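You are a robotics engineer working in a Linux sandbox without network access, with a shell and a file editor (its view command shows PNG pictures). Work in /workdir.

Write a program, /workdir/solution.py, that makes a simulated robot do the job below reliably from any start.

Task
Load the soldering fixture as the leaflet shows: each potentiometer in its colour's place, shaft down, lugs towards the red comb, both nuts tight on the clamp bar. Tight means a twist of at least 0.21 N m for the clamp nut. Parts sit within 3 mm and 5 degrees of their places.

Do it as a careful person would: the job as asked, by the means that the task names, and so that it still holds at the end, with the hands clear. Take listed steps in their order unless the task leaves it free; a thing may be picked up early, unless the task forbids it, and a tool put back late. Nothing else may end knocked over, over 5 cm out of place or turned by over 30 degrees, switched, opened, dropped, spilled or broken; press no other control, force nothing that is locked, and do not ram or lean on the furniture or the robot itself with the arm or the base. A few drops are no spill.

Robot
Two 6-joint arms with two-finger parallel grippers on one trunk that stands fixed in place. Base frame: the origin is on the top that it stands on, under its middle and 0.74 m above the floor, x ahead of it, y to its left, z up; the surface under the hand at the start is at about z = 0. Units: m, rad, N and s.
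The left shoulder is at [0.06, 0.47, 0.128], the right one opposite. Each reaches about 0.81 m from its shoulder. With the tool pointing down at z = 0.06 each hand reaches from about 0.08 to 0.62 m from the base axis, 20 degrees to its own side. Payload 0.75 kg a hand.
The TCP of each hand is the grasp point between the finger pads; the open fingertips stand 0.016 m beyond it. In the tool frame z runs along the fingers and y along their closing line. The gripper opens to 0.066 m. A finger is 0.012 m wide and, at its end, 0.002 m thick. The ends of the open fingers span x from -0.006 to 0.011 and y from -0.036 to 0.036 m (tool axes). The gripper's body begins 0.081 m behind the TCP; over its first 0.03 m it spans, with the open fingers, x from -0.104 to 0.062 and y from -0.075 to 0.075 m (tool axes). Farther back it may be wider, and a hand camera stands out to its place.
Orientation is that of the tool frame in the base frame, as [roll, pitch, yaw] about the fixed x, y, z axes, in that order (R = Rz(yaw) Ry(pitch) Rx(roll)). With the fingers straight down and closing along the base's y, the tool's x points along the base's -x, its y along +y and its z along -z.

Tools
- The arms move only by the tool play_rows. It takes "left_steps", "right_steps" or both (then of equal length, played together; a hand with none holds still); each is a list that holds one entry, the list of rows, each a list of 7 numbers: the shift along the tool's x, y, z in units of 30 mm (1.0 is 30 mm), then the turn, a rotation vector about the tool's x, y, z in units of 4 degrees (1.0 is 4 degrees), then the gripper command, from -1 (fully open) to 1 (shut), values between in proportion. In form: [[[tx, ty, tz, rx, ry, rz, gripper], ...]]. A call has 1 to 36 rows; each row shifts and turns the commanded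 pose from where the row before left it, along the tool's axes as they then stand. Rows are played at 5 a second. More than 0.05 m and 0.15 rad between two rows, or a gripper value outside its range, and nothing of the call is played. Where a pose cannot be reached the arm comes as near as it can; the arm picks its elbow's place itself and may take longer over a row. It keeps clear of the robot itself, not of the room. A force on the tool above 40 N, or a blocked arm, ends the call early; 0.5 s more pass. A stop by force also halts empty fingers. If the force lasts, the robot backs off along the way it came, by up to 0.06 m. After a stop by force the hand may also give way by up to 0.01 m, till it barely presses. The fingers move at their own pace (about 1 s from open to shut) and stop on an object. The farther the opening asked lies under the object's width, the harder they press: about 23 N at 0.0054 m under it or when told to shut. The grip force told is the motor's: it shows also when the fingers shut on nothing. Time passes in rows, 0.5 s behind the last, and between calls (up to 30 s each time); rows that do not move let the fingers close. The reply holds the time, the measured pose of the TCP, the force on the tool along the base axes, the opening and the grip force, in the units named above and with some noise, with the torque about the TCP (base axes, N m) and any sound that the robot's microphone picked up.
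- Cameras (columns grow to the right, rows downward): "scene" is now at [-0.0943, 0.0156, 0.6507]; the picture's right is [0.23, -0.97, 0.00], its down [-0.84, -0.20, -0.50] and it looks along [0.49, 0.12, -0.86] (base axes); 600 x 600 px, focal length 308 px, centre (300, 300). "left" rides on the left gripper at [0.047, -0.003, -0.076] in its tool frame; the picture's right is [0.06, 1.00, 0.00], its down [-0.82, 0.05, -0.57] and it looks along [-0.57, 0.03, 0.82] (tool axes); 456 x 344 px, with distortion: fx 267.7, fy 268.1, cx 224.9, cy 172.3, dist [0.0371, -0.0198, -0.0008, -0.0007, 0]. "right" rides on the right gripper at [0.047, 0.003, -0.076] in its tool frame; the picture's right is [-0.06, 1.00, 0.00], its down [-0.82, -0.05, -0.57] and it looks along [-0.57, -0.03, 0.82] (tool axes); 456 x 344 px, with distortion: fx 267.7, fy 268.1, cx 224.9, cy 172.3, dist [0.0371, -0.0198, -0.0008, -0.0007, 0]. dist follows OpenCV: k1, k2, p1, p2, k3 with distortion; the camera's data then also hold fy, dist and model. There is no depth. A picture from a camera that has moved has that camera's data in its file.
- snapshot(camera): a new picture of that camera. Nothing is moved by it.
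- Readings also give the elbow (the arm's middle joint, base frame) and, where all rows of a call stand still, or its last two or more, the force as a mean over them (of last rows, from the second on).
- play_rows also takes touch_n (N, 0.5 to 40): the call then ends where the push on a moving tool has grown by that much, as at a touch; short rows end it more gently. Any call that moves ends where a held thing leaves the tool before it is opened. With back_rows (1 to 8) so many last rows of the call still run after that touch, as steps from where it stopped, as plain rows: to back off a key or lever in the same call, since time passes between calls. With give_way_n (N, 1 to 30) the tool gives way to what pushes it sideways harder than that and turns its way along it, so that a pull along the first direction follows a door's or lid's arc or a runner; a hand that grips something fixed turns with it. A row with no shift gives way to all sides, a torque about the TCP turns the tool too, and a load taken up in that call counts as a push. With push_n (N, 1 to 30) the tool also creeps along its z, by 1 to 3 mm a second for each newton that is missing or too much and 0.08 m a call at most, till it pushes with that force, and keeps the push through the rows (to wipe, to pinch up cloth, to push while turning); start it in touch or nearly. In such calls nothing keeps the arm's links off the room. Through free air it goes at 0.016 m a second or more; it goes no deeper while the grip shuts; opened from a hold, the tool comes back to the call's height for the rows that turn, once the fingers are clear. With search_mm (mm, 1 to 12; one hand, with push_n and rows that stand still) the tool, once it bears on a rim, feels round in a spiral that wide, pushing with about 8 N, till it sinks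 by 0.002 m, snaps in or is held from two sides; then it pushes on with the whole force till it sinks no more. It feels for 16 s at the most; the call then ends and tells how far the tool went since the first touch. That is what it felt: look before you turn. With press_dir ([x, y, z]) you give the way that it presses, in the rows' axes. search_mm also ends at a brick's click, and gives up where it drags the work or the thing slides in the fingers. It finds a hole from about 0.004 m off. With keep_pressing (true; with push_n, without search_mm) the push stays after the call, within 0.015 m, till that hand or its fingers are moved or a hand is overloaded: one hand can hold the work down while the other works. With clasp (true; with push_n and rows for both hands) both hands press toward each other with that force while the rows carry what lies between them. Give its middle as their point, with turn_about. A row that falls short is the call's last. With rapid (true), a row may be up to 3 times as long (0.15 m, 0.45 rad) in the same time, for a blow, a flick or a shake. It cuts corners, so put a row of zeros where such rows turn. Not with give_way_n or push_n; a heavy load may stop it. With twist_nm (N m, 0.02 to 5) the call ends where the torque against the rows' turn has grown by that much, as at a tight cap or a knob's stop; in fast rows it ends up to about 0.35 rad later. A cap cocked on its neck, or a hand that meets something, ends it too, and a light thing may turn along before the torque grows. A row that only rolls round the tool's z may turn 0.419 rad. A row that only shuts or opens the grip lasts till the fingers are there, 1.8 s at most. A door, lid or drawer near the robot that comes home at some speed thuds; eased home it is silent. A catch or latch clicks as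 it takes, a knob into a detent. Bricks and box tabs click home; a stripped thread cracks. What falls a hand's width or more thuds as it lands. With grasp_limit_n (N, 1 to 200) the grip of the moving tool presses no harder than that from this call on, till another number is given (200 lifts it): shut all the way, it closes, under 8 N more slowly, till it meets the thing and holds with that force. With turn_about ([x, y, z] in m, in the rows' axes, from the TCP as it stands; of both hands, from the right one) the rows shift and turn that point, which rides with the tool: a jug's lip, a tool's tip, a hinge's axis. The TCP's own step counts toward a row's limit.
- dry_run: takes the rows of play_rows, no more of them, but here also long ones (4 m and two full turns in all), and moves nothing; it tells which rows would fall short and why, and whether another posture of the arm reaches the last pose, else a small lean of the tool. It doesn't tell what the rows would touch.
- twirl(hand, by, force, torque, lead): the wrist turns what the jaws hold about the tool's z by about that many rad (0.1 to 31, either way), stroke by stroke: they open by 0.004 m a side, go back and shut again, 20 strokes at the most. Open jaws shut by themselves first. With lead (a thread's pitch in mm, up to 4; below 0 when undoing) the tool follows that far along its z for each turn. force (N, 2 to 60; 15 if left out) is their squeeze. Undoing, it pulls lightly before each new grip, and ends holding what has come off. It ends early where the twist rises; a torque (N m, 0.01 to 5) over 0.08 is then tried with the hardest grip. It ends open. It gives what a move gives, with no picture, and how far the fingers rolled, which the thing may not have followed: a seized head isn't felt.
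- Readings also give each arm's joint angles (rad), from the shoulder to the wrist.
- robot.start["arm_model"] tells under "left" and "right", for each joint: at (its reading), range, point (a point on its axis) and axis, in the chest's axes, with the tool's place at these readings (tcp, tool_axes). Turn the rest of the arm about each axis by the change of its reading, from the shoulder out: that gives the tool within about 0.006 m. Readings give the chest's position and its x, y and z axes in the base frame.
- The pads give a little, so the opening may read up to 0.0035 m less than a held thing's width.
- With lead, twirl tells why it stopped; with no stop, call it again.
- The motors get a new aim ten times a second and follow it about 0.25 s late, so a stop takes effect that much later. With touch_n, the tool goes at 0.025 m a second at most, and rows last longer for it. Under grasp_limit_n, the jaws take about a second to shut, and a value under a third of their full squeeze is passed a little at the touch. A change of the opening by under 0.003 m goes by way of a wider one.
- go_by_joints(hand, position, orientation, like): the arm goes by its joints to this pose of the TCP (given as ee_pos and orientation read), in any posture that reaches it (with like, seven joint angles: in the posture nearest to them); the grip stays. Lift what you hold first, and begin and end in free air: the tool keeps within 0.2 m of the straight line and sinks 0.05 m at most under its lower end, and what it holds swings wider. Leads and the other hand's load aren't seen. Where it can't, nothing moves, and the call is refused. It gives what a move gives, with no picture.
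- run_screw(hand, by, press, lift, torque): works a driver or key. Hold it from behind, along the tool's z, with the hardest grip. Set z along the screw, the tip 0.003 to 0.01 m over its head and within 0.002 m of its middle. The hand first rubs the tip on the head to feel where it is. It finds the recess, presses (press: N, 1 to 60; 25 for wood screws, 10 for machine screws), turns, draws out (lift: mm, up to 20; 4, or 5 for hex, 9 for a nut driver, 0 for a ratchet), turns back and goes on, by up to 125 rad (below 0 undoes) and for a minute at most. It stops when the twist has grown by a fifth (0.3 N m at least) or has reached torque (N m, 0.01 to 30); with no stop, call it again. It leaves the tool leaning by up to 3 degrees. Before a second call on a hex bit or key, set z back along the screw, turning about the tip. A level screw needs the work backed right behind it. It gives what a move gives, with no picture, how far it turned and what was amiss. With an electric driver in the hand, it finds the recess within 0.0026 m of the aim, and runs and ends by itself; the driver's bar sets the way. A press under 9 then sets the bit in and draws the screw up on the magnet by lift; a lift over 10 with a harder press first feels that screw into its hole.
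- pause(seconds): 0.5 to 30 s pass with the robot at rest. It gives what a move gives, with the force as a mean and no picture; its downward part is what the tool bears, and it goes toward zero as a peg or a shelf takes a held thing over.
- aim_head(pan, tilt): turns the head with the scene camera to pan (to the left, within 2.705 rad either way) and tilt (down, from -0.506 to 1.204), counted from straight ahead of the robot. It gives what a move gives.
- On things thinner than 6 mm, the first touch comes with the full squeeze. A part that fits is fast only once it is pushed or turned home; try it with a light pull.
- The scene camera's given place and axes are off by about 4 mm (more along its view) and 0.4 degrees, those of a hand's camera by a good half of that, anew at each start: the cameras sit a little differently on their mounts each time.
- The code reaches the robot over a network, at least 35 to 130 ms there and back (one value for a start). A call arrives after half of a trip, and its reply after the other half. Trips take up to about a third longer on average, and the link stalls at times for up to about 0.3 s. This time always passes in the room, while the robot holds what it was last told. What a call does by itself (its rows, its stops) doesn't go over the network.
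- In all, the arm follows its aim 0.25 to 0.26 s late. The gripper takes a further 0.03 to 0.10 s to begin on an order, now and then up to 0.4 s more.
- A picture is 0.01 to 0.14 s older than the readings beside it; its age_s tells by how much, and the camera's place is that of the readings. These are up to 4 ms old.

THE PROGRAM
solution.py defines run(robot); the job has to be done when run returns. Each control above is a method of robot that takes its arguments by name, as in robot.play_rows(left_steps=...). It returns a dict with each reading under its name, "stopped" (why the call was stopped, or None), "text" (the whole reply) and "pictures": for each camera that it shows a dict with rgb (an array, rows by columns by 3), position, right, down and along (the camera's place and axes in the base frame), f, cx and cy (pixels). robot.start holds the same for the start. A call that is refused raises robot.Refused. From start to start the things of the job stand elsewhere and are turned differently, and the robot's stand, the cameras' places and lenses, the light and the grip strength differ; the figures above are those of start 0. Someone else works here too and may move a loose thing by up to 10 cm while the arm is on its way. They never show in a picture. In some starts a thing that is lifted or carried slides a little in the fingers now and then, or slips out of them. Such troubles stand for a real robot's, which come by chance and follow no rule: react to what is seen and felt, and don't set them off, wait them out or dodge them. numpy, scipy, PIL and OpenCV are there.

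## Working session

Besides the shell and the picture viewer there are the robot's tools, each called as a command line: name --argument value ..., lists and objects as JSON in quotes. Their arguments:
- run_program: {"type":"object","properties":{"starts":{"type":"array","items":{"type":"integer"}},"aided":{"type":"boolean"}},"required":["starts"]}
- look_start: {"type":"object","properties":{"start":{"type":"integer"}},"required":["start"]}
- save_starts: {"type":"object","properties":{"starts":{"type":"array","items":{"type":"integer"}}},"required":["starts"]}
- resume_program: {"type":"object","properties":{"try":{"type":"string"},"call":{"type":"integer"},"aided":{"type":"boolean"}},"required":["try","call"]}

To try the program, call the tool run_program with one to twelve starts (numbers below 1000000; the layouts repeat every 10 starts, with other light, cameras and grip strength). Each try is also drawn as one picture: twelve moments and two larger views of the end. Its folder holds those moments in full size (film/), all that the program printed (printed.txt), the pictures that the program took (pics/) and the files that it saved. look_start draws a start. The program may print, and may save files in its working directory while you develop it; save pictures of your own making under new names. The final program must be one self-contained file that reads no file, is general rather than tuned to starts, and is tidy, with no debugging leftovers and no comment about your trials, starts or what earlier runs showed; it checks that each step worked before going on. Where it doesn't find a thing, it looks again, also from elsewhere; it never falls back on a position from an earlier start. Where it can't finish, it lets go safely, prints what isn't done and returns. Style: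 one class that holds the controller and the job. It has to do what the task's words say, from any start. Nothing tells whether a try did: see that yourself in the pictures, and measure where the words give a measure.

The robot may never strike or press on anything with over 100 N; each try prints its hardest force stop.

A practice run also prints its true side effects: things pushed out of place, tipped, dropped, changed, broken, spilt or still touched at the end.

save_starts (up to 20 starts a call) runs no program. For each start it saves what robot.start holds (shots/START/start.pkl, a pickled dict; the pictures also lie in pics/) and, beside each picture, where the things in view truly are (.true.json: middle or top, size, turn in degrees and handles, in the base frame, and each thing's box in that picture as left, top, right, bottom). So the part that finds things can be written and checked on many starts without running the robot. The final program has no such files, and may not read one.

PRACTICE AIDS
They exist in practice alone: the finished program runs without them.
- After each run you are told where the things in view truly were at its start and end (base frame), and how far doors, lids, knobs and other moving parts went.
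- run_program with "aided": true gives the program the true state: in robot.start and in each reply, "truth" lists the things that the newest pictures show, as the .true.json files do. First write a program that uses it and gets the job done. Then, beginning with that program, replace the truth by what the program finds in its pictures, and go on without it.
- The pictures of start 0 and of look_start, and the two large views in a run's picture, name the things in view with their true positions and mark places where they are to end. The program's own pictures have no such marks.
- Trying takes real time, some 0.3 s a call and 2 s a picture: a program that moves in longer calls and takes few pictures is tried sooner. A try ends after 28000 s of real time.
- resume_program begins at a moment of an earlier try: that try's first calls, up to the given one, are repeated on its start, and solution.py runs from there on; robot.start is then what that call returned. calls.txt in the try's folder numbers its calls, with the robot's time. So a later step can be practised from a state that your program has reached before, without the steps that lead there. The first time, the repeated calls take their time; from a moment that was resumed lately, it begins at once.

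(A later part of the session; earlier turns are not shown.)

```bash
cd /workdir && cat src/25_find.py
```

```text
    # ------------------------------------------------------------------ finding things

    def on_bench(self, points, margin=0.0):
        x, y = apply(inverse(self.pose("plate")), points).T[:2] / MM
        return (BENCH_X[0] + margin < x) & (x < BENCH_X[1] - margin) & (BENCH_Y[0] + margin < y) & (y < BENCH_Y[1] - margin)

    def plan_view(self, view, height, skip):
        """The picture laid on a level plane in cells of 2 mm: colours, which cells show, and where they are."""
        x, y = np.meshgrid(np.arange(-0.12, 0.7, 2 * MM), np.arange(-0.42, 0.68, 2 * MM))
        cells = np.stack([x, y, np.full_like(x, height)], axis=-1)
        pixels = np.float32(self.pixels(view, apply(inverse(self.eye(view)), cells)))
        shown = cv2.remap(self.uncovered(view, skip), pixels, None, cv2.INTER_NEAREST) > 0
        if "plate" in self.things:
            shown &= self.on_bench(cells.reshape(-1, 3), -30).reshape(x.shape)
        return cv2.remap(view.rgb, pixels, None, cv2.INTER_LINEAR), shown, cells

    def pattern(self, kind, rgb, table):
        """Spots on a block (x and y in mm, weight) and a field over the plan view on which they add up where it lies."""
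        if kind == "nest":
            dark = tone_of(rgb, "dark")
            spots = [(x, 0, 1 / 14) for x in (-STUD_X, *PLACES_X[:-1], STUD_X)] + [(x + 15.5, 0, -1 / 14) for x in PLACES_X[:-1]]
            spots += [(x + s * 8.8, -11.5, 1 / 45) for x in PLACES_X for s in ENDS]
            field = 5 * (cv2.GaussianBlur(dark, (0, 0), 0.8) - cv2.GaussianBlur(dark, (0, 0), 2.5))
            tinted = cv2.dilate(np.uint8(tone_of(rgb, "wood") > 0.7), np.ones((3, 3)))
            return np.array(spots), np.clip(field, 0, 1 - tinted)
        low, high = self.shapes["nest" if kind == "blank" else kind].boxes[0] / MM * (1, 0.8 if kind == "blank" else 1, 1)
        x, y = np.meshgrid(np.arange(low[0] - 13, high[0] + 14, 2), np.arange(low[1] - 13, high[1] + 14, 2))
        outside = np.maximum.reduce([low[0] - x, x - high[0], low[1] - y, y - high[1]])
        weights = (outside < 0) / np.sum(outside < 0) - (outside > 4) / np.sum(outside > 4)
        tone = {"plate": "dark", "rack": "wood", "comb": "red", "clamp": "orange", "blank": "shiny"}[kind]
        field = 1.3 * (tone_of(rgb, tone) - tone_of(table, tone))
        if kind == "plate":
            field = 0.7 * field - 0.25
        if kind == "clamp":
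            field -= 2 * np.maximum(tone_of(rgb, "red") - 0.6, 0)
        if kind == "comb":
            field -= np.maximum(tone_of(rgb, "green") + 0.6, 0)
        if kind == "blank":
            light = np.uint8(np.clip(rgb.min(axis=2), 0, 255))
            field = 4 * np.log((light + 8.0) / (cv2.morphologyEx(light, cv2.MORPH_OPEN, np.ones((19, 19))) + 8.0)) - 0.2
        return np.column_stack([x.ravel(), y.ravel(), weights.ravel()]), np.clip(field, 0, 1)

    def best_pattern(self, view, kind, height, skip):
        """The score and level pose at which a block's pattern fits best at this height; "blank" is the nest bar's side."""
        rgb, shown, cells = self.plan_view(view, height, [*skip, *self.named("nut", *COLOURS)])
        spots, field = self.pattern(kind, rgb, np.median(rgb[shown], axis=0))
        field, best = np.float32(np.where(shown, field, 0 if kind == "nest" else 0.25)), (-np.inf, None)
        for yaw in {"plate": np.arange(-130, -50, 2), "nest": np.arange(0, 360, 1.5)}.get(kind, np.arange(-90, 90, 2.5)) * DEG:
            kernel = np.zeros((221, 221), np.float32)
            column, row = (apply(spin(z=yaw), spots * (0.5, 0.5, 0))[:, :2] + 110).round().astype(int).T
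            np.add.at(kernel, (row, column), spots[:, 2])
            scores = cv2.filter2D(field, -1, kernel, borderType=cv2.BORDER_CONSTANT)
            _, score, _, (column, row) = cv2.minMaxLoc(scores)
            if score > best[0]:
                best = (score, frame(cells[row, column], (0, 0, yaw)))
        return best

    def find_block(self, view, kind, former=0.0):
        """Looks for the plate, the rack or a bar anywhere on the table and notes it if its outline fits there,
        and no worse than it did at its former place."""
        height, before = self.shapes[kind].boxes[0, 1, 2] * (1 if kind == "nest" else 0.8), self.belief()
        score, pose = self.best_pattern(view, kind, height, [kind])
        self.put(kind, kind, shift(z=-height) @ pose, [4, 4, 0.05, 0.05, 0.05, 1.2])
        if score < 0.25 or self.fit([view], [kind], [kind]).get(kind, 0) < max(self.MATCH, former - 0.03):
            if former < self.MATCH:
                self.forget(kind)
            else:
                self.come_back(before)
        return kind in self.things

    def fit_bar(self, views, name, pose, spread):
        """Fits a bar in each roll and way round that looks much like this pose; yields merit and belief where it matches."""
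        before, half = self.belief(), shift(z=HEIGHT[name] * MM / 2)
        upright = pose @ half @ spin(x=-quarter_of(pose[2, :3]) * np.pi / 2)
        for quarter, flip in product(range(2 if name == "clamp" else 4), range(2 if name == "nest" else 1)):
            self.put(name, name, upright @ spin(z=flip * np.pi) @ spin(x=quarter * np.pi / 2) @ inverse(half), [0] * 6)
            self.loosen(name, in_units(spread), inverse(self.pose(name)) @ upright)
            self.things[name].examined = False
            if (match := self.fit(views, [name], [name]).get(name, 0)) >= self.MATCH:
                yield (match - 0.5) * sum(len(edge.pixel) for edge in self.outlines(views, [name])), self.belief()
            self.come_back(before)

    def identify_bar(self, views, name):
        """Finds how a bar lies, from a picture from the head and close ones. True if a pose fits them."""
        pose, before = self.pose(name), self.belief()
        ray = self.eye(views[0])[:3, 3] - pose[:3, 3]
        options = [option for rise in (0, 0.04)
                   for option in self.fit_bar(views, name, shift(*rise * ray / ray[2]) @ pose, [10, 10, 12, 6, 3, 2.5])]
        if not options:
            return False
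        self.come_back(max(options, key=lambda option: option[0])[1])
        pose = self.pose(name)
        self.come_back(before)
        options += self.fit_bar(views, name, pose, [3, 2, 3, 4, 0.6, 0.4])
        merit, belief = max(options, key=lambda option: option[0])
        self.come_back(belief)
        self.things[name].examined = True
        return merit > 60

    def find_leaflet(self, view):
        """The leaflet leans behind the plate; its outline tells just where."""
        self.put("leaflet", "leaflet", self.pose("plate") @ frame((0, 0.175, 0), (-30 * DEG, 0, 0)), [14, 14, 2, 0.5, 0.3, 2])
        before = self.belief()
        seen = self.fit([view], ["leaflet"], ["leaflet"]).get("leaflet", 0) >= self.MATCH
        pose = self.pose("leaflet") @ shift(y=0 if seen else -0.015)
        self.come_back(before)
        self.put("leaflet", "leaflet", pose, [0] * 6)

    def new_name(self, kind):
        self.count += 1
        return f"{kind} {self.count}"

    def colour_spots(self, view, colour):
        """Pixels of the patches of this colour that have a potentiometer's size and lie on the bench."""
        strength, eye, clear = tone_of(view.rgb, colour), self.eye(view), self.free_pixels(view)
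        mask = cv2.morphologyEx(np.uint8(strength > 0.26), cv2.MORPH_CLOSE, np.ones((2, 2)))
        _, labels, stats, centres = cv2.connectedComponentsWithStats(mask)
        points = self.on_level(view, centres, 0.02)
        depth = apply(inverse(eye), points)[:, 2]
        sizes = stats[:, 4] / (0.016 * view.focal[0] / depth) ** 2
        for label in np.flatnonzero(sizes[1:] > 8) + 1:
            cv2.fillConvexPoly(clear, cv2.convexHull(cv2.findNonZero(np.uint8(labels == label))), 0)
        likely = (0.25 < sizes) & (sizes < 4.5) & (stats[:, 4] >= 5) & self.on_bench(points) & ((view.camera == "scene") | (depth < 0.45))
        likely &= ~self.hidden(eye[:3, 3], points, {view.camera, *self.things} - {"leaflet"})
        return [centres[k] for k in np.flatnonzero(likely) if strength[labels == k].max() > 0.38 and clear[labels == k].mean() > 0.8]

    def pot_pixel(self, view, name):
        """Where a potentiometer's body should show, and its size there."""
        point = apply(inverse(self.eye(view)) @ self.pose(name), BODY)
        return self.pixels(view, point), 0.016 * view.focal[0] / max(point[2], 0.02)

    def offsets(self, view, name, spots):
        """How far from a potentiometer's body the rays through these pixels pass."""
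        origin = self.eye(view)[:3, 3]
        rays = unit(self.on_level(view, spots, 0) - origin) if spots else np.zeros((0, 3))
        return np.linalg.norm(np.cross(rays, apply(self.pose(name), BODY) - origin), axis=1)

    def spot_pots(self, view):
        """Notes the potentiometers that are new in this picture and forgets the loose ones that have gone."""
        for colour in COLOURS:
            spots, vague = self.colour_spots(view, colour), self.unexamined()
            claimed = np.zeros(len(spots), bool)
            for name in set(self.named(*COLOURS)) - set(self.named(colour)):
                claimed |= self.offsets(view, name, spots) < 0.01
            for name in sorted(self.named(colour), key=lambda name: (name in vague) + self.offsets(view, name, spots).min(initial=1)):
                offsets = self.offsets(view, name, spots)
                if name in vague and np.any(offsets + claimed < 0.038):
                    self.note_pot(name, colour, view, spots[np.argmin(offsets + claimed)])
                elif (name in vague and np.any(offsets < 0.022)) or self.has_gone(view, name):
                    self.forget(name)
                    continue
                claimed |= self.offsets(view, name, spots) < 0.022
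            while not claimed.all():
                self.note_pot(name := self.new_name(colour), colour, view, spots[claimed.argmin()])
                claimed |= self.offsets(view, name, spots) < 0.022

    def note_pot(self, name, colour, view, pixel):
        """Notes a potentiometer of which only the place in a picture is known."""
        self.put(name, colour, shift(*self.on_level(view, pixel, 0.02)[0, :2]), [6, 6, 6, 1, 1, 1])

    def has_gone(self, view, name):
        """Whether a loose potentiometer's place is in plain sight and shows nothing of its colour."""
        thing, (pixel, size) = self.things[name], self.pot_pixel(view, name)
        inside = np.all((pixel > 1.5 * size) & (pixel < np.subtract(view.rgb.shape[1::-1], 1.5 * size)))
        if thing.hand or thing.seated or size < 5 or not inside:
            return False
        free = cv2.getRectSubPix(np.float32(self.uncovered(view, [name, "plate"])), (int(1.5 * size) + 1,) * 2, tuple(pixel))
        return free.min() > 0.5 and tone_of(cv2.getRectSubPix(view.rgb, (int(size),) * 2, tuple(pixel)), thing.kind).max() < 0.3

    def spot_nuts(self, view):
        """Notes the dark discs of a nut's size that are new in this picture."""
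        rgb, shown, cells = self.plan_view(view, 0.011, self.named(*COLOURS))
        light = np.where(shown, rgb.max(axis=2), np.median(rgb[shown]))
        radius = np.hypot(*np.meshgrid(*[np.arange(-26, 27, 2)] * 2))
        inner, ring = radius < 12.5, np.abs(radius - 22) < 3.5
        score = cv2.filter2D(np.log(light + 8), -1, ring / ring.sum() - inner / inner.sum(), borderType=cv2.BORDER_REPLICATE)
        score = np.pad(score[13:-13, 13:-13], 13)
        while score.max() > 0.35:
            row, column = np.unravel_index(score.argmax(), score.shape)
            cv2.circle(score, (int(column), int(row)), 12, 0, -1)
            patch = light[row - 13:row + 14, column - 13:column + 14]
            if np.percentile(patch[inner], 88) < 0.68 * np.percentile(patch[ring], 30) and self.on_bench(cells[row, column]):
                name = self.new_name("nut")
                self.put(name, "nut", shift(*cells[row, column, :2]), [3, 3, 0.05, 0.05, 0.05, 0.05])
                if self.fit([view], [name], [name]).get(name, 0) < self.MATCH:
                    self.forget(name)

    def pot_evidence(self, view, name):
        """For each pixel, how much it speaks for body, disc, lug board, shaft and lug."""
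        rgb, size = view.rgb, self.pot_pixel(view, name)[1]
        coloured = np.clip(8 * (tone_of(rgb, self.things[name].kind) - 0.33), -2, 2)
        light = np.log(rgb.mean(axis=2) + 8)
        around = np.log(cv2.medianBlur(np.uint8(rgb.mean(axis=2).clip(0, 255)), 2 * int(size) + 1) + 8.0)
        brown = np.minimum.reduce([8 * tone_of(rgb, "wood") - 1.1, 20 * tone_of(rgb, "red"), (140 - rgb[..., 1]) / 15])
        tinted = np.ptp(rgb, axis=2) > 0.22 * rgb.max(axis=2)
        shaft = np.clip(8 * cv2.GaussianBlur(np.abs(light - around), (0, 0), size / 25) - 0.5, -0.5, 0.5)
        lug = np.clip(14 * (light - cv2.GaussianBlur(light, (0, 0), size / 9)) - 0.4, -0.8, 1.5)
        disc = np.clip(3 * (light - np.log(70)), -1.5, 0.6) - np.maximum(coloured, 0)
        board = np.clip(brown, -1.5, 2) * self.uncovered(view, ["plate", "nest", *self.named(*COLOURS)])
        fields = np.stack([coloured, disc, board, np.where(tinted, -0.5, shaft), np.where(coloured > 0, -1, lug)])
        return np.pad(fields * self.free_pixels(view), ((0, 0), (1, 1), (1, 1)))

    def pot_scores(self, view, evidence, poses):
        """The evidence that a potentiometer's visible surface gathers at each of these poses."""
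        eye, surface = self.eye(view), self.surface
        turns, centres = poses[:, :3, :3], poses[:, :3] @ np.r_[BODY, 1]
        origin = np.einsum("hji,hj->hi", turns, eye[:3, 3] - centres)
        sight = origin[:, None] - surface.points
        facing = np.maximum(np.einsum("hpi,pi->hp", unit(sight), surface.normals), 0)
        half = np.array([7.7, 7.7, 5.7]) * MM
        low, high = (-half - surface.points) / (sight + 1e-9), (half - surface.points) / (sight + 1e-9)
        enter, leave = np.minimum(low, high).max(axis=2), np.maximum(low, high).min(axis=2)
        points = (surface.points @ turns.transpose(0, 2, 1) + centres[:, None] - eye[:3, 3]) @ eye[:3, :3]
        column, row = np.clip(self.pixels(view, points).round() + 1, 0, np.subtract(evidence.shape[:0:-1], 1)).astype(int).T
        weights = facing * ((enter > leave) | (leave < 0)) * surface.areas / points[..., 2] ** 2
        return np.sum(weights * evidence[surface.looks, row.T, column.T], axis=1) * view.focal[0] ** 2

    def pot_judge(self, views, name):
        """A function that tells how well each of some poses of a potentiometer explains these pictures."""
        seen = [(view, self.pot_evidence(view, name), self.pot_pixel(view, name)[1]) for view in views]
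        return lambda poses: sum(self.pot_scores(view, evidence, poses) / size ** 2 for view, evidence, size in seen)

    def best_twin(self, name, judge):
        """The best of the poses that give a potentiometer's body its present outline, and by how much it is better."""
        twins = np.array([self.pose(name) @ shift(*BODY) @ spin(y=flip * np.pi) @ spin(z=quarter * np.pi / 2) @ shift(*-BODY)
                          for flip in range(2) for quarter in range(4)])
        scores = judge(twins) + [min(self.lowest(self.things[name].kind, twin) / 0.005 + 0.8, 0) for twin in twins]
        return twins[scores.argmax()], scores.max() - scores[0]

    def lowest(self, kind, pose):
        return apply(pose, self.shapes[kind].cloud)[:, 2].min()

    def pot_guesses(self, view, name, pixel, judge):
        """Poses for a potentiometer whose body shows at a pixel, one from each way to rest, the best first."""
        colour, ray = self.things[name].kind, unit(self.on_level(view, pixel, 0)[0] - self.eye(view)[:3, 3])
        found = []
        for rest in pot_rests():
            height = -self.lowest(colour, rest @ shift(*-BODY))
            poses = np.array([frame(self.on_level(view, pixel, height + up * MM)[0], (0, 0, yaw * DEG)) @ rest
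                              for up in (0, 12, 24, 34) for yaw in range(0, 360, 10)])
            for width in (1, 0.8, 0.6, 0.45, 0.3):
                poses = np.repeat(poses[np.argsort(-judge(poses @ shift(*-BODY)))[:8]], 12, axis=0)
                noise = self.random.normal(size=(len(poses), 7)) * width * (np.arange(len(poses)) % 12 > 0)[:, None]
                poses[:, :3, :3] = Rotation.from_rotvec(noise[:, :3] * 7 * DEG).as_matrix() @ poses[:, :3, :3]
                poses[:, :3, 3] += noise[:, 3:6] * 0.8 * MM + noise[:, 6:] * ray * 4 * MM
            scores = judge(poses := poses @ shift(*-BODY))
            found.append((scores.max(), poses[scores.argmax()]))
        return [pose for _, pose in sorted(found, key=lambda pair: -pair[0])]

    def fit_pot(self, views, name, guess, spread):
        """Fits a potentiometer's outline from a guess whose spread is given about its body, in the room's axes."""
        self.put(name, self.things[name].kind, guess, [0] * 6)
        self.loosen(name, in_units(spread), inverse(guess) @ shift(*apply(guess, BODY)))
        return self.fit(views, [name], [name]).get(name, 0)

    def identify(self, views, name):
        """Finds how a potentiometer stands or lies, from close pictures. True if a pose fits them."""
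        view, colour = views[-1], self.things[name].kind
        offsets = self.offsets(view, name, spots := self.colour_spots(view, colour))
        if offsets.min(initial=1) > 0.026:
            return False
        judge, free = self.pot_judge(views, name), [2.5, 2.5, 2.5, 6, 6, 6]
        before, options = self.belief(), []
        for guess in self.pot_guesses(view, name, spots[offsets.argmin()], judge)[:3]:
            match = self.fit_pot(views, name, guess, free)
            twin, _ = self.best_twin(name, judge)
            options.append((judge(twin[None])[0] + match, twin))
            self.come_back(before)
        match = self.fit_pot(views, name, max(options, key=lambda option: option[0])[1], free)
        if self.bring_to_rest(views, name, match) < self.MATCH:
            return False
        self.things[name].examined = True
        self.spot_pots(view)
        return True

    def bring_to_rest(self, views, name, match):
        """Fits a potentiometer anew as resting on the table, squarely if it may be, unless that matches clearly worse
        or something else bears it."""
        kind, pose, before = self.things[name].kind, self.pose(name), self.belief()
        others = merged(self.bodies([*SIDE, *self.named(*COLOURS)]))
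        centre, up = apply(pose, BODY), max(np.vstack([pose[:3, :3].T, -pose[:3, :3].T]), key=lambda axis: axis[2])
        square = shift(*centre) @ frame(turn=unit(np.cross(up, (0, 0, 1))) * np.arccos(min(up[2], 1))) @ shift(*-centre) @ pose
        for rest, tilt, most, allowance in ((square, 0.3, 20, 0.18), (pose, 2, 90, 0.08)):
            gap = self.lowest(kind, rest)
            borne = distance(shift(z=-gap) @ rest, self.shapes[kind], others) < -0.3 * MM
            if up[2] > np.cos(most * DEG) and gap < (1.5 if borne else 4) * MM:
                resting = self.fit_pot(views, name, shift(z=-gap) @ rest, [1.5, 1.5, 0.3, tilt, tilt, 2])
                if resting > max(match - allowance, min(match, self.MATCH)):
                    return resting
                self.come_back(before)
        return match
```

```bash
cd /workdir && sed -n 200,228p src/10_shapes.py && sed -n 1,250p src/20_class.py
```

```text
    return np.where((enter < leave) & (leave > 0), enter, np.inf)


def least_distance(points, boxes):
    """Between points and boxes that are given along matching axes; below zero inside."""
    outside = np.maximum(boxes[..., 0, :] - points, points - boxes[..., 1, :])
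    deepest = outside.max(axis=-1)
    return np.where(deepest > 0, np.linalg.norm(np.maximum(outside, 0), axis=-1), deepest)


def merged(bodies):
    """Many (pose, bulk) as one cloud and one list of boxes, for `distance`."""
    return SimpleNamespace(cloud=np.vstack([apply(pose, body.cloud) for pose, body in bodies]),
                           to_local=np.array([inverse(pose)[:3] for pose, body in bodies for _ in body.boxes]),
                           boxes=np.vstack([body.boxes for _, body in bodies]))


def distance(pose, body, others, limit=0.03):
    """The gap between a bulk at a pose and merged bodies, up to a limit."""
    low, high = body.boxes[:, 0].min(axis=0), body.boxes[:, 1].max(axis=0)
    points = apply(inverse(pose), others.cloud)
    points = points[np.all((points > low - limit) & (points < high + limit), axis=1)]
    centre = others.to_local @ pose @ np.r_[(low + high) / 2, 1]
    near = least_distance(centre, others.boxes) < np.linalg.norm(high - low) / 2 + limit
    relative = others.to_local[near] @ pose
    own = body.cloud @ relative[:, :, :3].transpose(0, 2, 1) + relative[:, None, :, 3]
    return min(least_distance(points[:, None], body.boxes).min(initial=limit),
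               least_distance(own, others.boxes[near, None]).min(initial=limit))

class FixtureLoader:
    """The controller of both arms and the job."""

    MATCH = 0.55  # the share of an outline that must fit
    TOUCH = 6  # N of upward force that friction alone does not give
    STROKE, EASING = 5.0, 1.5  # rad on a nut: one stroke, and the way back from tight that frees the clamp bar
    TORQUE = 0.42  # N m at the wrist, with its friction and a reserve, on a tight nut
    ARM_SPREAD = np.r_[np.array([0.7, 0.7, 1.0, 3, 3, 3]) * DEG, [7 * MM] * 3, [0.4 * DEG] * 3]
    PLAY_SPREAD = np.r_[[0.6 * MM] * 3, [0.15 * DEG] * 3]
    MOUNT_SPREAD = np.r_[[2.5 * MM] * 3, [0.25 * DEG] * 3]
    SCENE_SPREAD = np.r_[4 * MM, 4 * MM, 7 * MM, [0.45 * DEG] * 3]

    UPPER_ARM_BULK = bulk([((-15, -60, -30), (30, 60, 310)), ((0, -55, 270), (95, 55, 330))], 400)
    FOREARM_BULK = bulk([((-35, -45, -20), (35, 45, 330))], 60)
    TRUNK_BULK = bulk([((-55, -55, 0), (55, 55, 25)), ((-55, -36, 0), (36, 36, 115)),
                       ((-105, -30, 90), (-10, 30, 270)), ((-170, -30, 270), (-70, 30, 480))], 30)
    BASE_BULK = bulk([((-105, -48, 0), (105, 48, 20)), ((-48, -105, 0), (48, 105, 20)), ((-80, -80, 0), (80, 80, 20)),
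                      ((-195, -60, 0), (72, 60, 80)), ((-50, -75, 0), (50, 75, 150))], 15)
    UNKNOWN_POT_BULK = bulk([((-17, -17, 0), (17, 17, 34))])
    LEAFLET_BULK = bulk([((-218, 0, 0), (218, 120, 307))], 12)
    WALLS_BULK = bulk([((-900, -900, 0), (-460, 900, 900)), ((-900, 375, 0), (900, 900, 900))], 2000)
    CLUTTER_BULK = bulk([((-460, 215, 0), (-335, 375, 50)), ((-345, 300, 0), (-225, 375, 50)), ((240, 305, 0), (350, 375, 50)),
                         ((335, 215, 0), (580, 375, 50)), ((450, -130, 0), (900, 140, 14)), ((461, -120, 0), (900, 130, 45)),
                         ((580, 195, 0), (900, 375, 70)), ((580, 230, 0), (900, 375, 270))], 15)

    # Points in the tool frame, and how far the robot itself keeps each from the foot of its arm.
    KEEP_OFF = np.array([(0, 38, -31, 150), (0, -38, -31, 150), (64, 24, -78, 118), (64, -24, -78, 118), (-86, 0, -137, 166)]) * MM

    RISING_LAG = np.array([-2.5, 0, -3.5, -2, -3, -1.5]) * 1e-3
    FALLING_LAG = np.array([2.5, 4, 10.5, 3, 5.5, 3]) * 1e-3
    POSTURES = np.array([(-2.2, 2.2), (-1.2, 1.12), (0.55, 2.95), (-2.0, 2.0), (0.3, 2.08), (-2.92, 2.92)])

    def __init__(self, robot):
        self.robot = robot
        self.shapes = part_shapes()
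        self.random = np.random.default_rng(0)
        self.state, self.covariance, self.slots = np.zeros(0), np.zeros((0, 0)), {}
        self.things, self.count = {}, 0
        self.surface = pot_surface()
        self.arms = {hand: self.new_arm(hand) for hand in SIDE}
        self.set_slot("scene", self.SCENE_SPREAD)
        self.todo, self.uncalibrated = self.steps(), ["right", "left"]
        self.tried, self.setbacks, self.goal = [], [], np.eye(4)

    # ------------------------------------------------------------------ kinematics

    def new_arm(self, hand):
        start = self.robot.start
        model = start["arm_model"][hand]
        signs = np.array([-SIDE[hand], 1, 1, -SIDE[hand], 1, -SIDE[hand]])
        joints = [0, 1, 3, 4, 5, 6]
        self.set_slot(hand, self.ARM_SPREAD)
        self.set_slot(hand + " play", self.PLAY_SPREAD)
        self.set_slot(hand + " mount", self.MOUNT_SPREAD)
        q = signs * np.array(start[hand + "_joint angles"])[joints]
        return SimpleNamespace(
            shoulder=np.add(model["point"][1], start["chest position"]), signs=signs, joints=joints,
            q=q, seen_q=q, aim=q, aim_known=False, rising=np.ones(6, bool), learnt=np.zeros(6),
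            grip=-1.0, opening=start[hand + "_opening"], push=0.0, twist=0.0,
            mount=inverse(self.read_pose(start, hand)) @ self.picture_pose(start["pictures"][hand]))

    @staticmethod
    def read_pose(reply, hand):
        return frame(reply[hand + "_ee_pos"], Rotation.from_euler("xyz", reply[hand + "_orientation"]).as_rotvec())

    def links(self, hand, q):
        """Frames at the base, shoulder, elbow, forearm, wrist and TCP for these joint angles."""
        base = frame(self.arms[hand].shoulder, (0, 0, q[0]))
        shoulder = base @ spin(y=q[1])
        elbow = shoulder @ frame((ELBOW_OFFSET, 0, UPPER_ARM), (0, q[2], 0))
        forearm = elbow @ spin(z=q[3])
        wrist = forearm @ frame((0, 0, FOREARM), (0, q[4], 0))
        return base, shoulder, elbow, forearm, wrist, wrist @ frame((0, 0, WRIST_TO_TCP), (0, 0, q[5]))

    def joint_twists(self, hand, q):
        links = self.links(hand, q)
        axes = np.array([link[:3, axis] for link, axis in zip(links, (2, 1, 1, 2, 1, 2))])
        return np.vstack([np.cross([link[:3, 3] for link in links], axes).T, axes.T])

    def solve(self, hand, pose):
        """Joint angles (elbow up, wrist unflipped) that read as this pose, or None out of reach."""
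        x, y, z = apply(pose, (0, 0, -WRIST_TO_TCP)) - self.arms[hand].shoulder
        upper, bend = np.hypot(UPPER_ARM, ELBOW_OFFSET), np.arctan2(ELBOW_OFFSET, UPPER_ARM)
        cosine = (x * x + y * y + z * z - upper ** 2 - FOREARM ** 2) / (2 * upper * FOREARM)
        if abs(cosine) > 1:
            return None
        fold = np.arccos(cosine)
        base = np.arctan2(y, x)
        shoulder = np.arctan2(np.hypot(x, y), z) - np.arctan2(FOREARM * np.sin(fold), upper + FOREARM * cosine) - bend
        wrist = inverse(spin(z=base) @ spin(y=shoulder + fold + bend)) @ pose
        return np.array([base, shoulder, fold + bend, np.arctan2(wrist[1, 2], wrist[0, 2]),
                         np.arccos(np.clip(wrist[2, 2], -1, 1)), np.arctan2(wrist[2, 1], -wrist[2, 0])])

    def footing(self, hand):
        """How the arm stands off the frame that the pictures are measured in."""
        return frame(self.value(hand)[6:9], self.value(hand)[9:])

    def tool(self, hand, q=None):
        """Where the tool truly is at these readings, as far as is known."""
        error, play = self.value(hand), self.value(hand + " play")
        read = self.links(hand, (self.arms[hand].q if q is None else q) + error[:6])[-1]
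        return self.footing(hand) @ read @ frame(play[:3], play[3:])

    def joints_for(self, hand, pose):
        """The readings at which the tool truly has this pose, or None."""
        error, play = self.value(hand), self.value(hand + " play")
        q = self.solve(hand, inverse(self.footing(hand)) @ pose @ inverse(frame(play[:3], play[3:])))
        return None if q is None else q - error[:6]

    # ------------------------------------------------------------------ what is known

    def value(self, name):
        return self.state[self.slots[name]]

    def set_slot(self, name, spread):
        """Gives the state a fresh, independent block of unknowns."""
        if name not in self.slots:
            self.slots[name] = slice(len(self.state), len(self.state) + len(spread))
            self.state = np.pad(self.state, (0, len(spread)))
            self.covariance = np.pad(self.covariance, (0, len(spread)))
        self.state[self.slots[name]] = 0
        self.covariance[self.slots[name]] = self.covariance[:, self.slots[name]] = 0
        self.loosen(name, spread)

    def loosen(self, name, spread, about=None):
        """Adds uncertainty; for a thing it may be given in the axes of a frame that rides on it."""
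        root = np.diag(spread) if about is None else adjoint(about) * spread
        self.covariance[self.slots[name], self.slots[name]] += root @ root.T

    def put(self, name, kind, pose, spread, hand=None):
        """Notes a thing at a pose, in the room or in a hand's tool frame; spread is in mm and degrees."""
        self.things[name] = SimpleNamespace(kind=kind, anchor=pose, hand=hand, examined=bool(hand) or kind not in COLOURS, seated=False)
        self.set_slot(name, in_units(spread))

    def forget(self, name):
        gone = self.slots.pop(name)
        keep = np.delete(np.arange(len(self.state)), gone)
        self.state, self.covariance = self.state[keep], self.covariance[np.ix_(keep, keep)]
        self.slots = {key: slot if slot.start < gone.start else slice(slot.start - 6, slot.stop - 6)
                      for key, slot in self.slots.items()}
        del self.things[name]

    def belief(self):
        """A copy of all that is known, to come back to."""
        return self.state.copy(), self.covariance.copy(), dict(self.things)

    def come_back(self, belief):
        self.state, self.covariance, self.things = (part.copy() for part in belief)

    def named(self, *kinds):
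        return [name for name, thing in self.things.items() if thing.kind in kinds]

    def unexamined(self):
        """The potentiometers and bars of which only the place is known, but not how they lie."""
        return [name for name in self.named(*COLOURS, *BARS) if not self.things[name].examined]

    def local_pose(self, name):
        return self.things[name].anchor @ frame(self.value(name)[:3], self.value(name)[3:])

    def pose(self, name):
        hand = self.things[name].hand
        return self.tool(hand) @ self.local_pose(name) if hand else self.local_pose(name)

    def quarter(self, name):
        """By how many quarter turns a bar is rolled as it lies, or would be if the hand that holds it pointed down."""
        return quarter_of(self.local_pose(name)[2, :3] * (-1 if self.things[name].hand else 1))

    def tool_twists(self, hand):
        """How each unknown moves the tool."""
        twists = np.zeros((6, len(self.state)))
        twists[:, self.slots[hand]] = np.hstack([self.joint_twists(hand, self.arms[hand].q + self.value(hand)[:6]),
                                                 np.eye(6)])
        twists[:, self.slots[hand + " play"]] = adjoint(self.tool(hand))
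        return twists

    def thing_twists(self, name):
        hand = self.things[name].hand
        twists = self.tool_twists(hand) if hand else np.zeros((6, len(self.state)))
        twists[:, self.slots[name]] = adjoint(self.pose(name))
        return twists

    # ------------------------------------------------------------------ cameras

    @staticmethod
    def picture_pose(picture):
        axes = np.column_stack([picture["right"], picture["down"], picture["along"]])
        return frame(picture["position"], Rotation.from_matrix(axes).as_rotvec())

    def make_view(self, camera, picture):
        rgb = cv2.GaussianBlur(picture["rgb"].astype(np.float32), (0, 0), 0.5)
        sample = rgb[::4, ::4].reshape(-1, 3)
        grey = np.median(sample[(sample.min(axis=1) > 0.65 * sample.max(axis=1)) & (sample[:, 1] >= np.median(sample))], axis=0)
        view = SimpleNamespace(
            camera=camera, slot="scene" if camera == "scene" else None,
            rgb=rgb * (140 / grey), noise=0.6 if camera == "scene" else 0.3,
            bias=(0.6, 0.6, 0.6) if camera == "scene" else (0.12, 0.12, 0.25),
            given=self.picture_pose(picture), focal=np.array([picture["f"], picture.get("fy", picture["f"])]),
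            centre=np.array([picture["cx"], picture["cy"]]), lens=np.array(picture.get("dist", np.zeros(5)), float))
        for hand, arm in self.arms.items():
            kept = np.exp(-np.abs(arm.q - arm.seen_q) @ [2, 2, 2, 1, 1, 1])
            slot = self.slots[hand + " play"]
            self.state[slot] *= kept
            self.covariance[slot] *= kept
            self.covariance[:, slot] *= kept
            self.loosen(hand + " play", self.PLAY_SPREAD * np.sqrt(1 - kept ** 2))
            arm.seen_q = arm.q
        return view

    def keep(self, view):
        """Lets a hand's picture stay in use after the arm has moved on."""
        view.given, view.slot = self.eye(view), "kept"
        self.set_slot("kept", in_units([1.2, 1.2, 1.2, 0.25, 0.25, 0.25]))

    def eye(self, view):
        """The camera's true pose."""
        if view.slot:
            return view.given @ frame(self.value(view.slot)[:3], self.value(view.slot)[3:])
        return self.tool(view.camera) @ self.mount(view.camera)

    def mount(self, hand):
        error = self.value(hand + " mount")
        return self.arms[hand].mount @ frame(error[:3], error[3:])

    def eye_twists(self, view):
        twists = np.zeros((6, len(self.state))) if view.slot else self.tool_twists(view.camera)
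        twists[:, self.slots[view.slot or view.camera + " mount"]] = adjoint(self.eye(view))
        return twists

    @staticmethod
    def pixels(view, points):
        """Pixels of points in the camera's frame."""
        flat = np.clip(points[..., :2] / np.maximum(points[..., 2:], 1e-4), -1.5, 1.5)
        x, y = flat[..., 0], flat[..., 1]
        k1, k2, p1, p2, _ = view.lens
        r2 = x * x + y * y
        radial = 1 + k1 * r2 + k2 * r2 * r2
        bent = np.stack([x * radial + 2 * p1 * x * y + p2 * (r2 + 2 * x * x),
                         y * radial + 2 * p2 * x * y + p1 * (r2 + 2 * y * y)], axis=-1)
        return bent * view.focal + view.centre

    def on_level(self, view, pixels, height):
        """Where the rays through these pixels meet a level plane."""
        flat = cv2.undistortPoints(((np.reshape(pixels, (-1, 1, 2)) - view.centre) / view.focal), np.eye(3), view.lens)
        eye = self.eye(view)
        rays = np.pad(flat[:, 0], ((0, 0), (0, 1)), constant_values=1) @ eye[:3, :3].T
        return eye[:3, 3] + rays * ((height - eye[2, 3]) / np.minimum(rays[:, 2:], -1e-3))

    def free_pixels(self, view, margin=3):
        """The part of a picture that the camera's own fingers leave free."""
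        free = np.ones(view.rgb.shape[:2], np.uint8)
```

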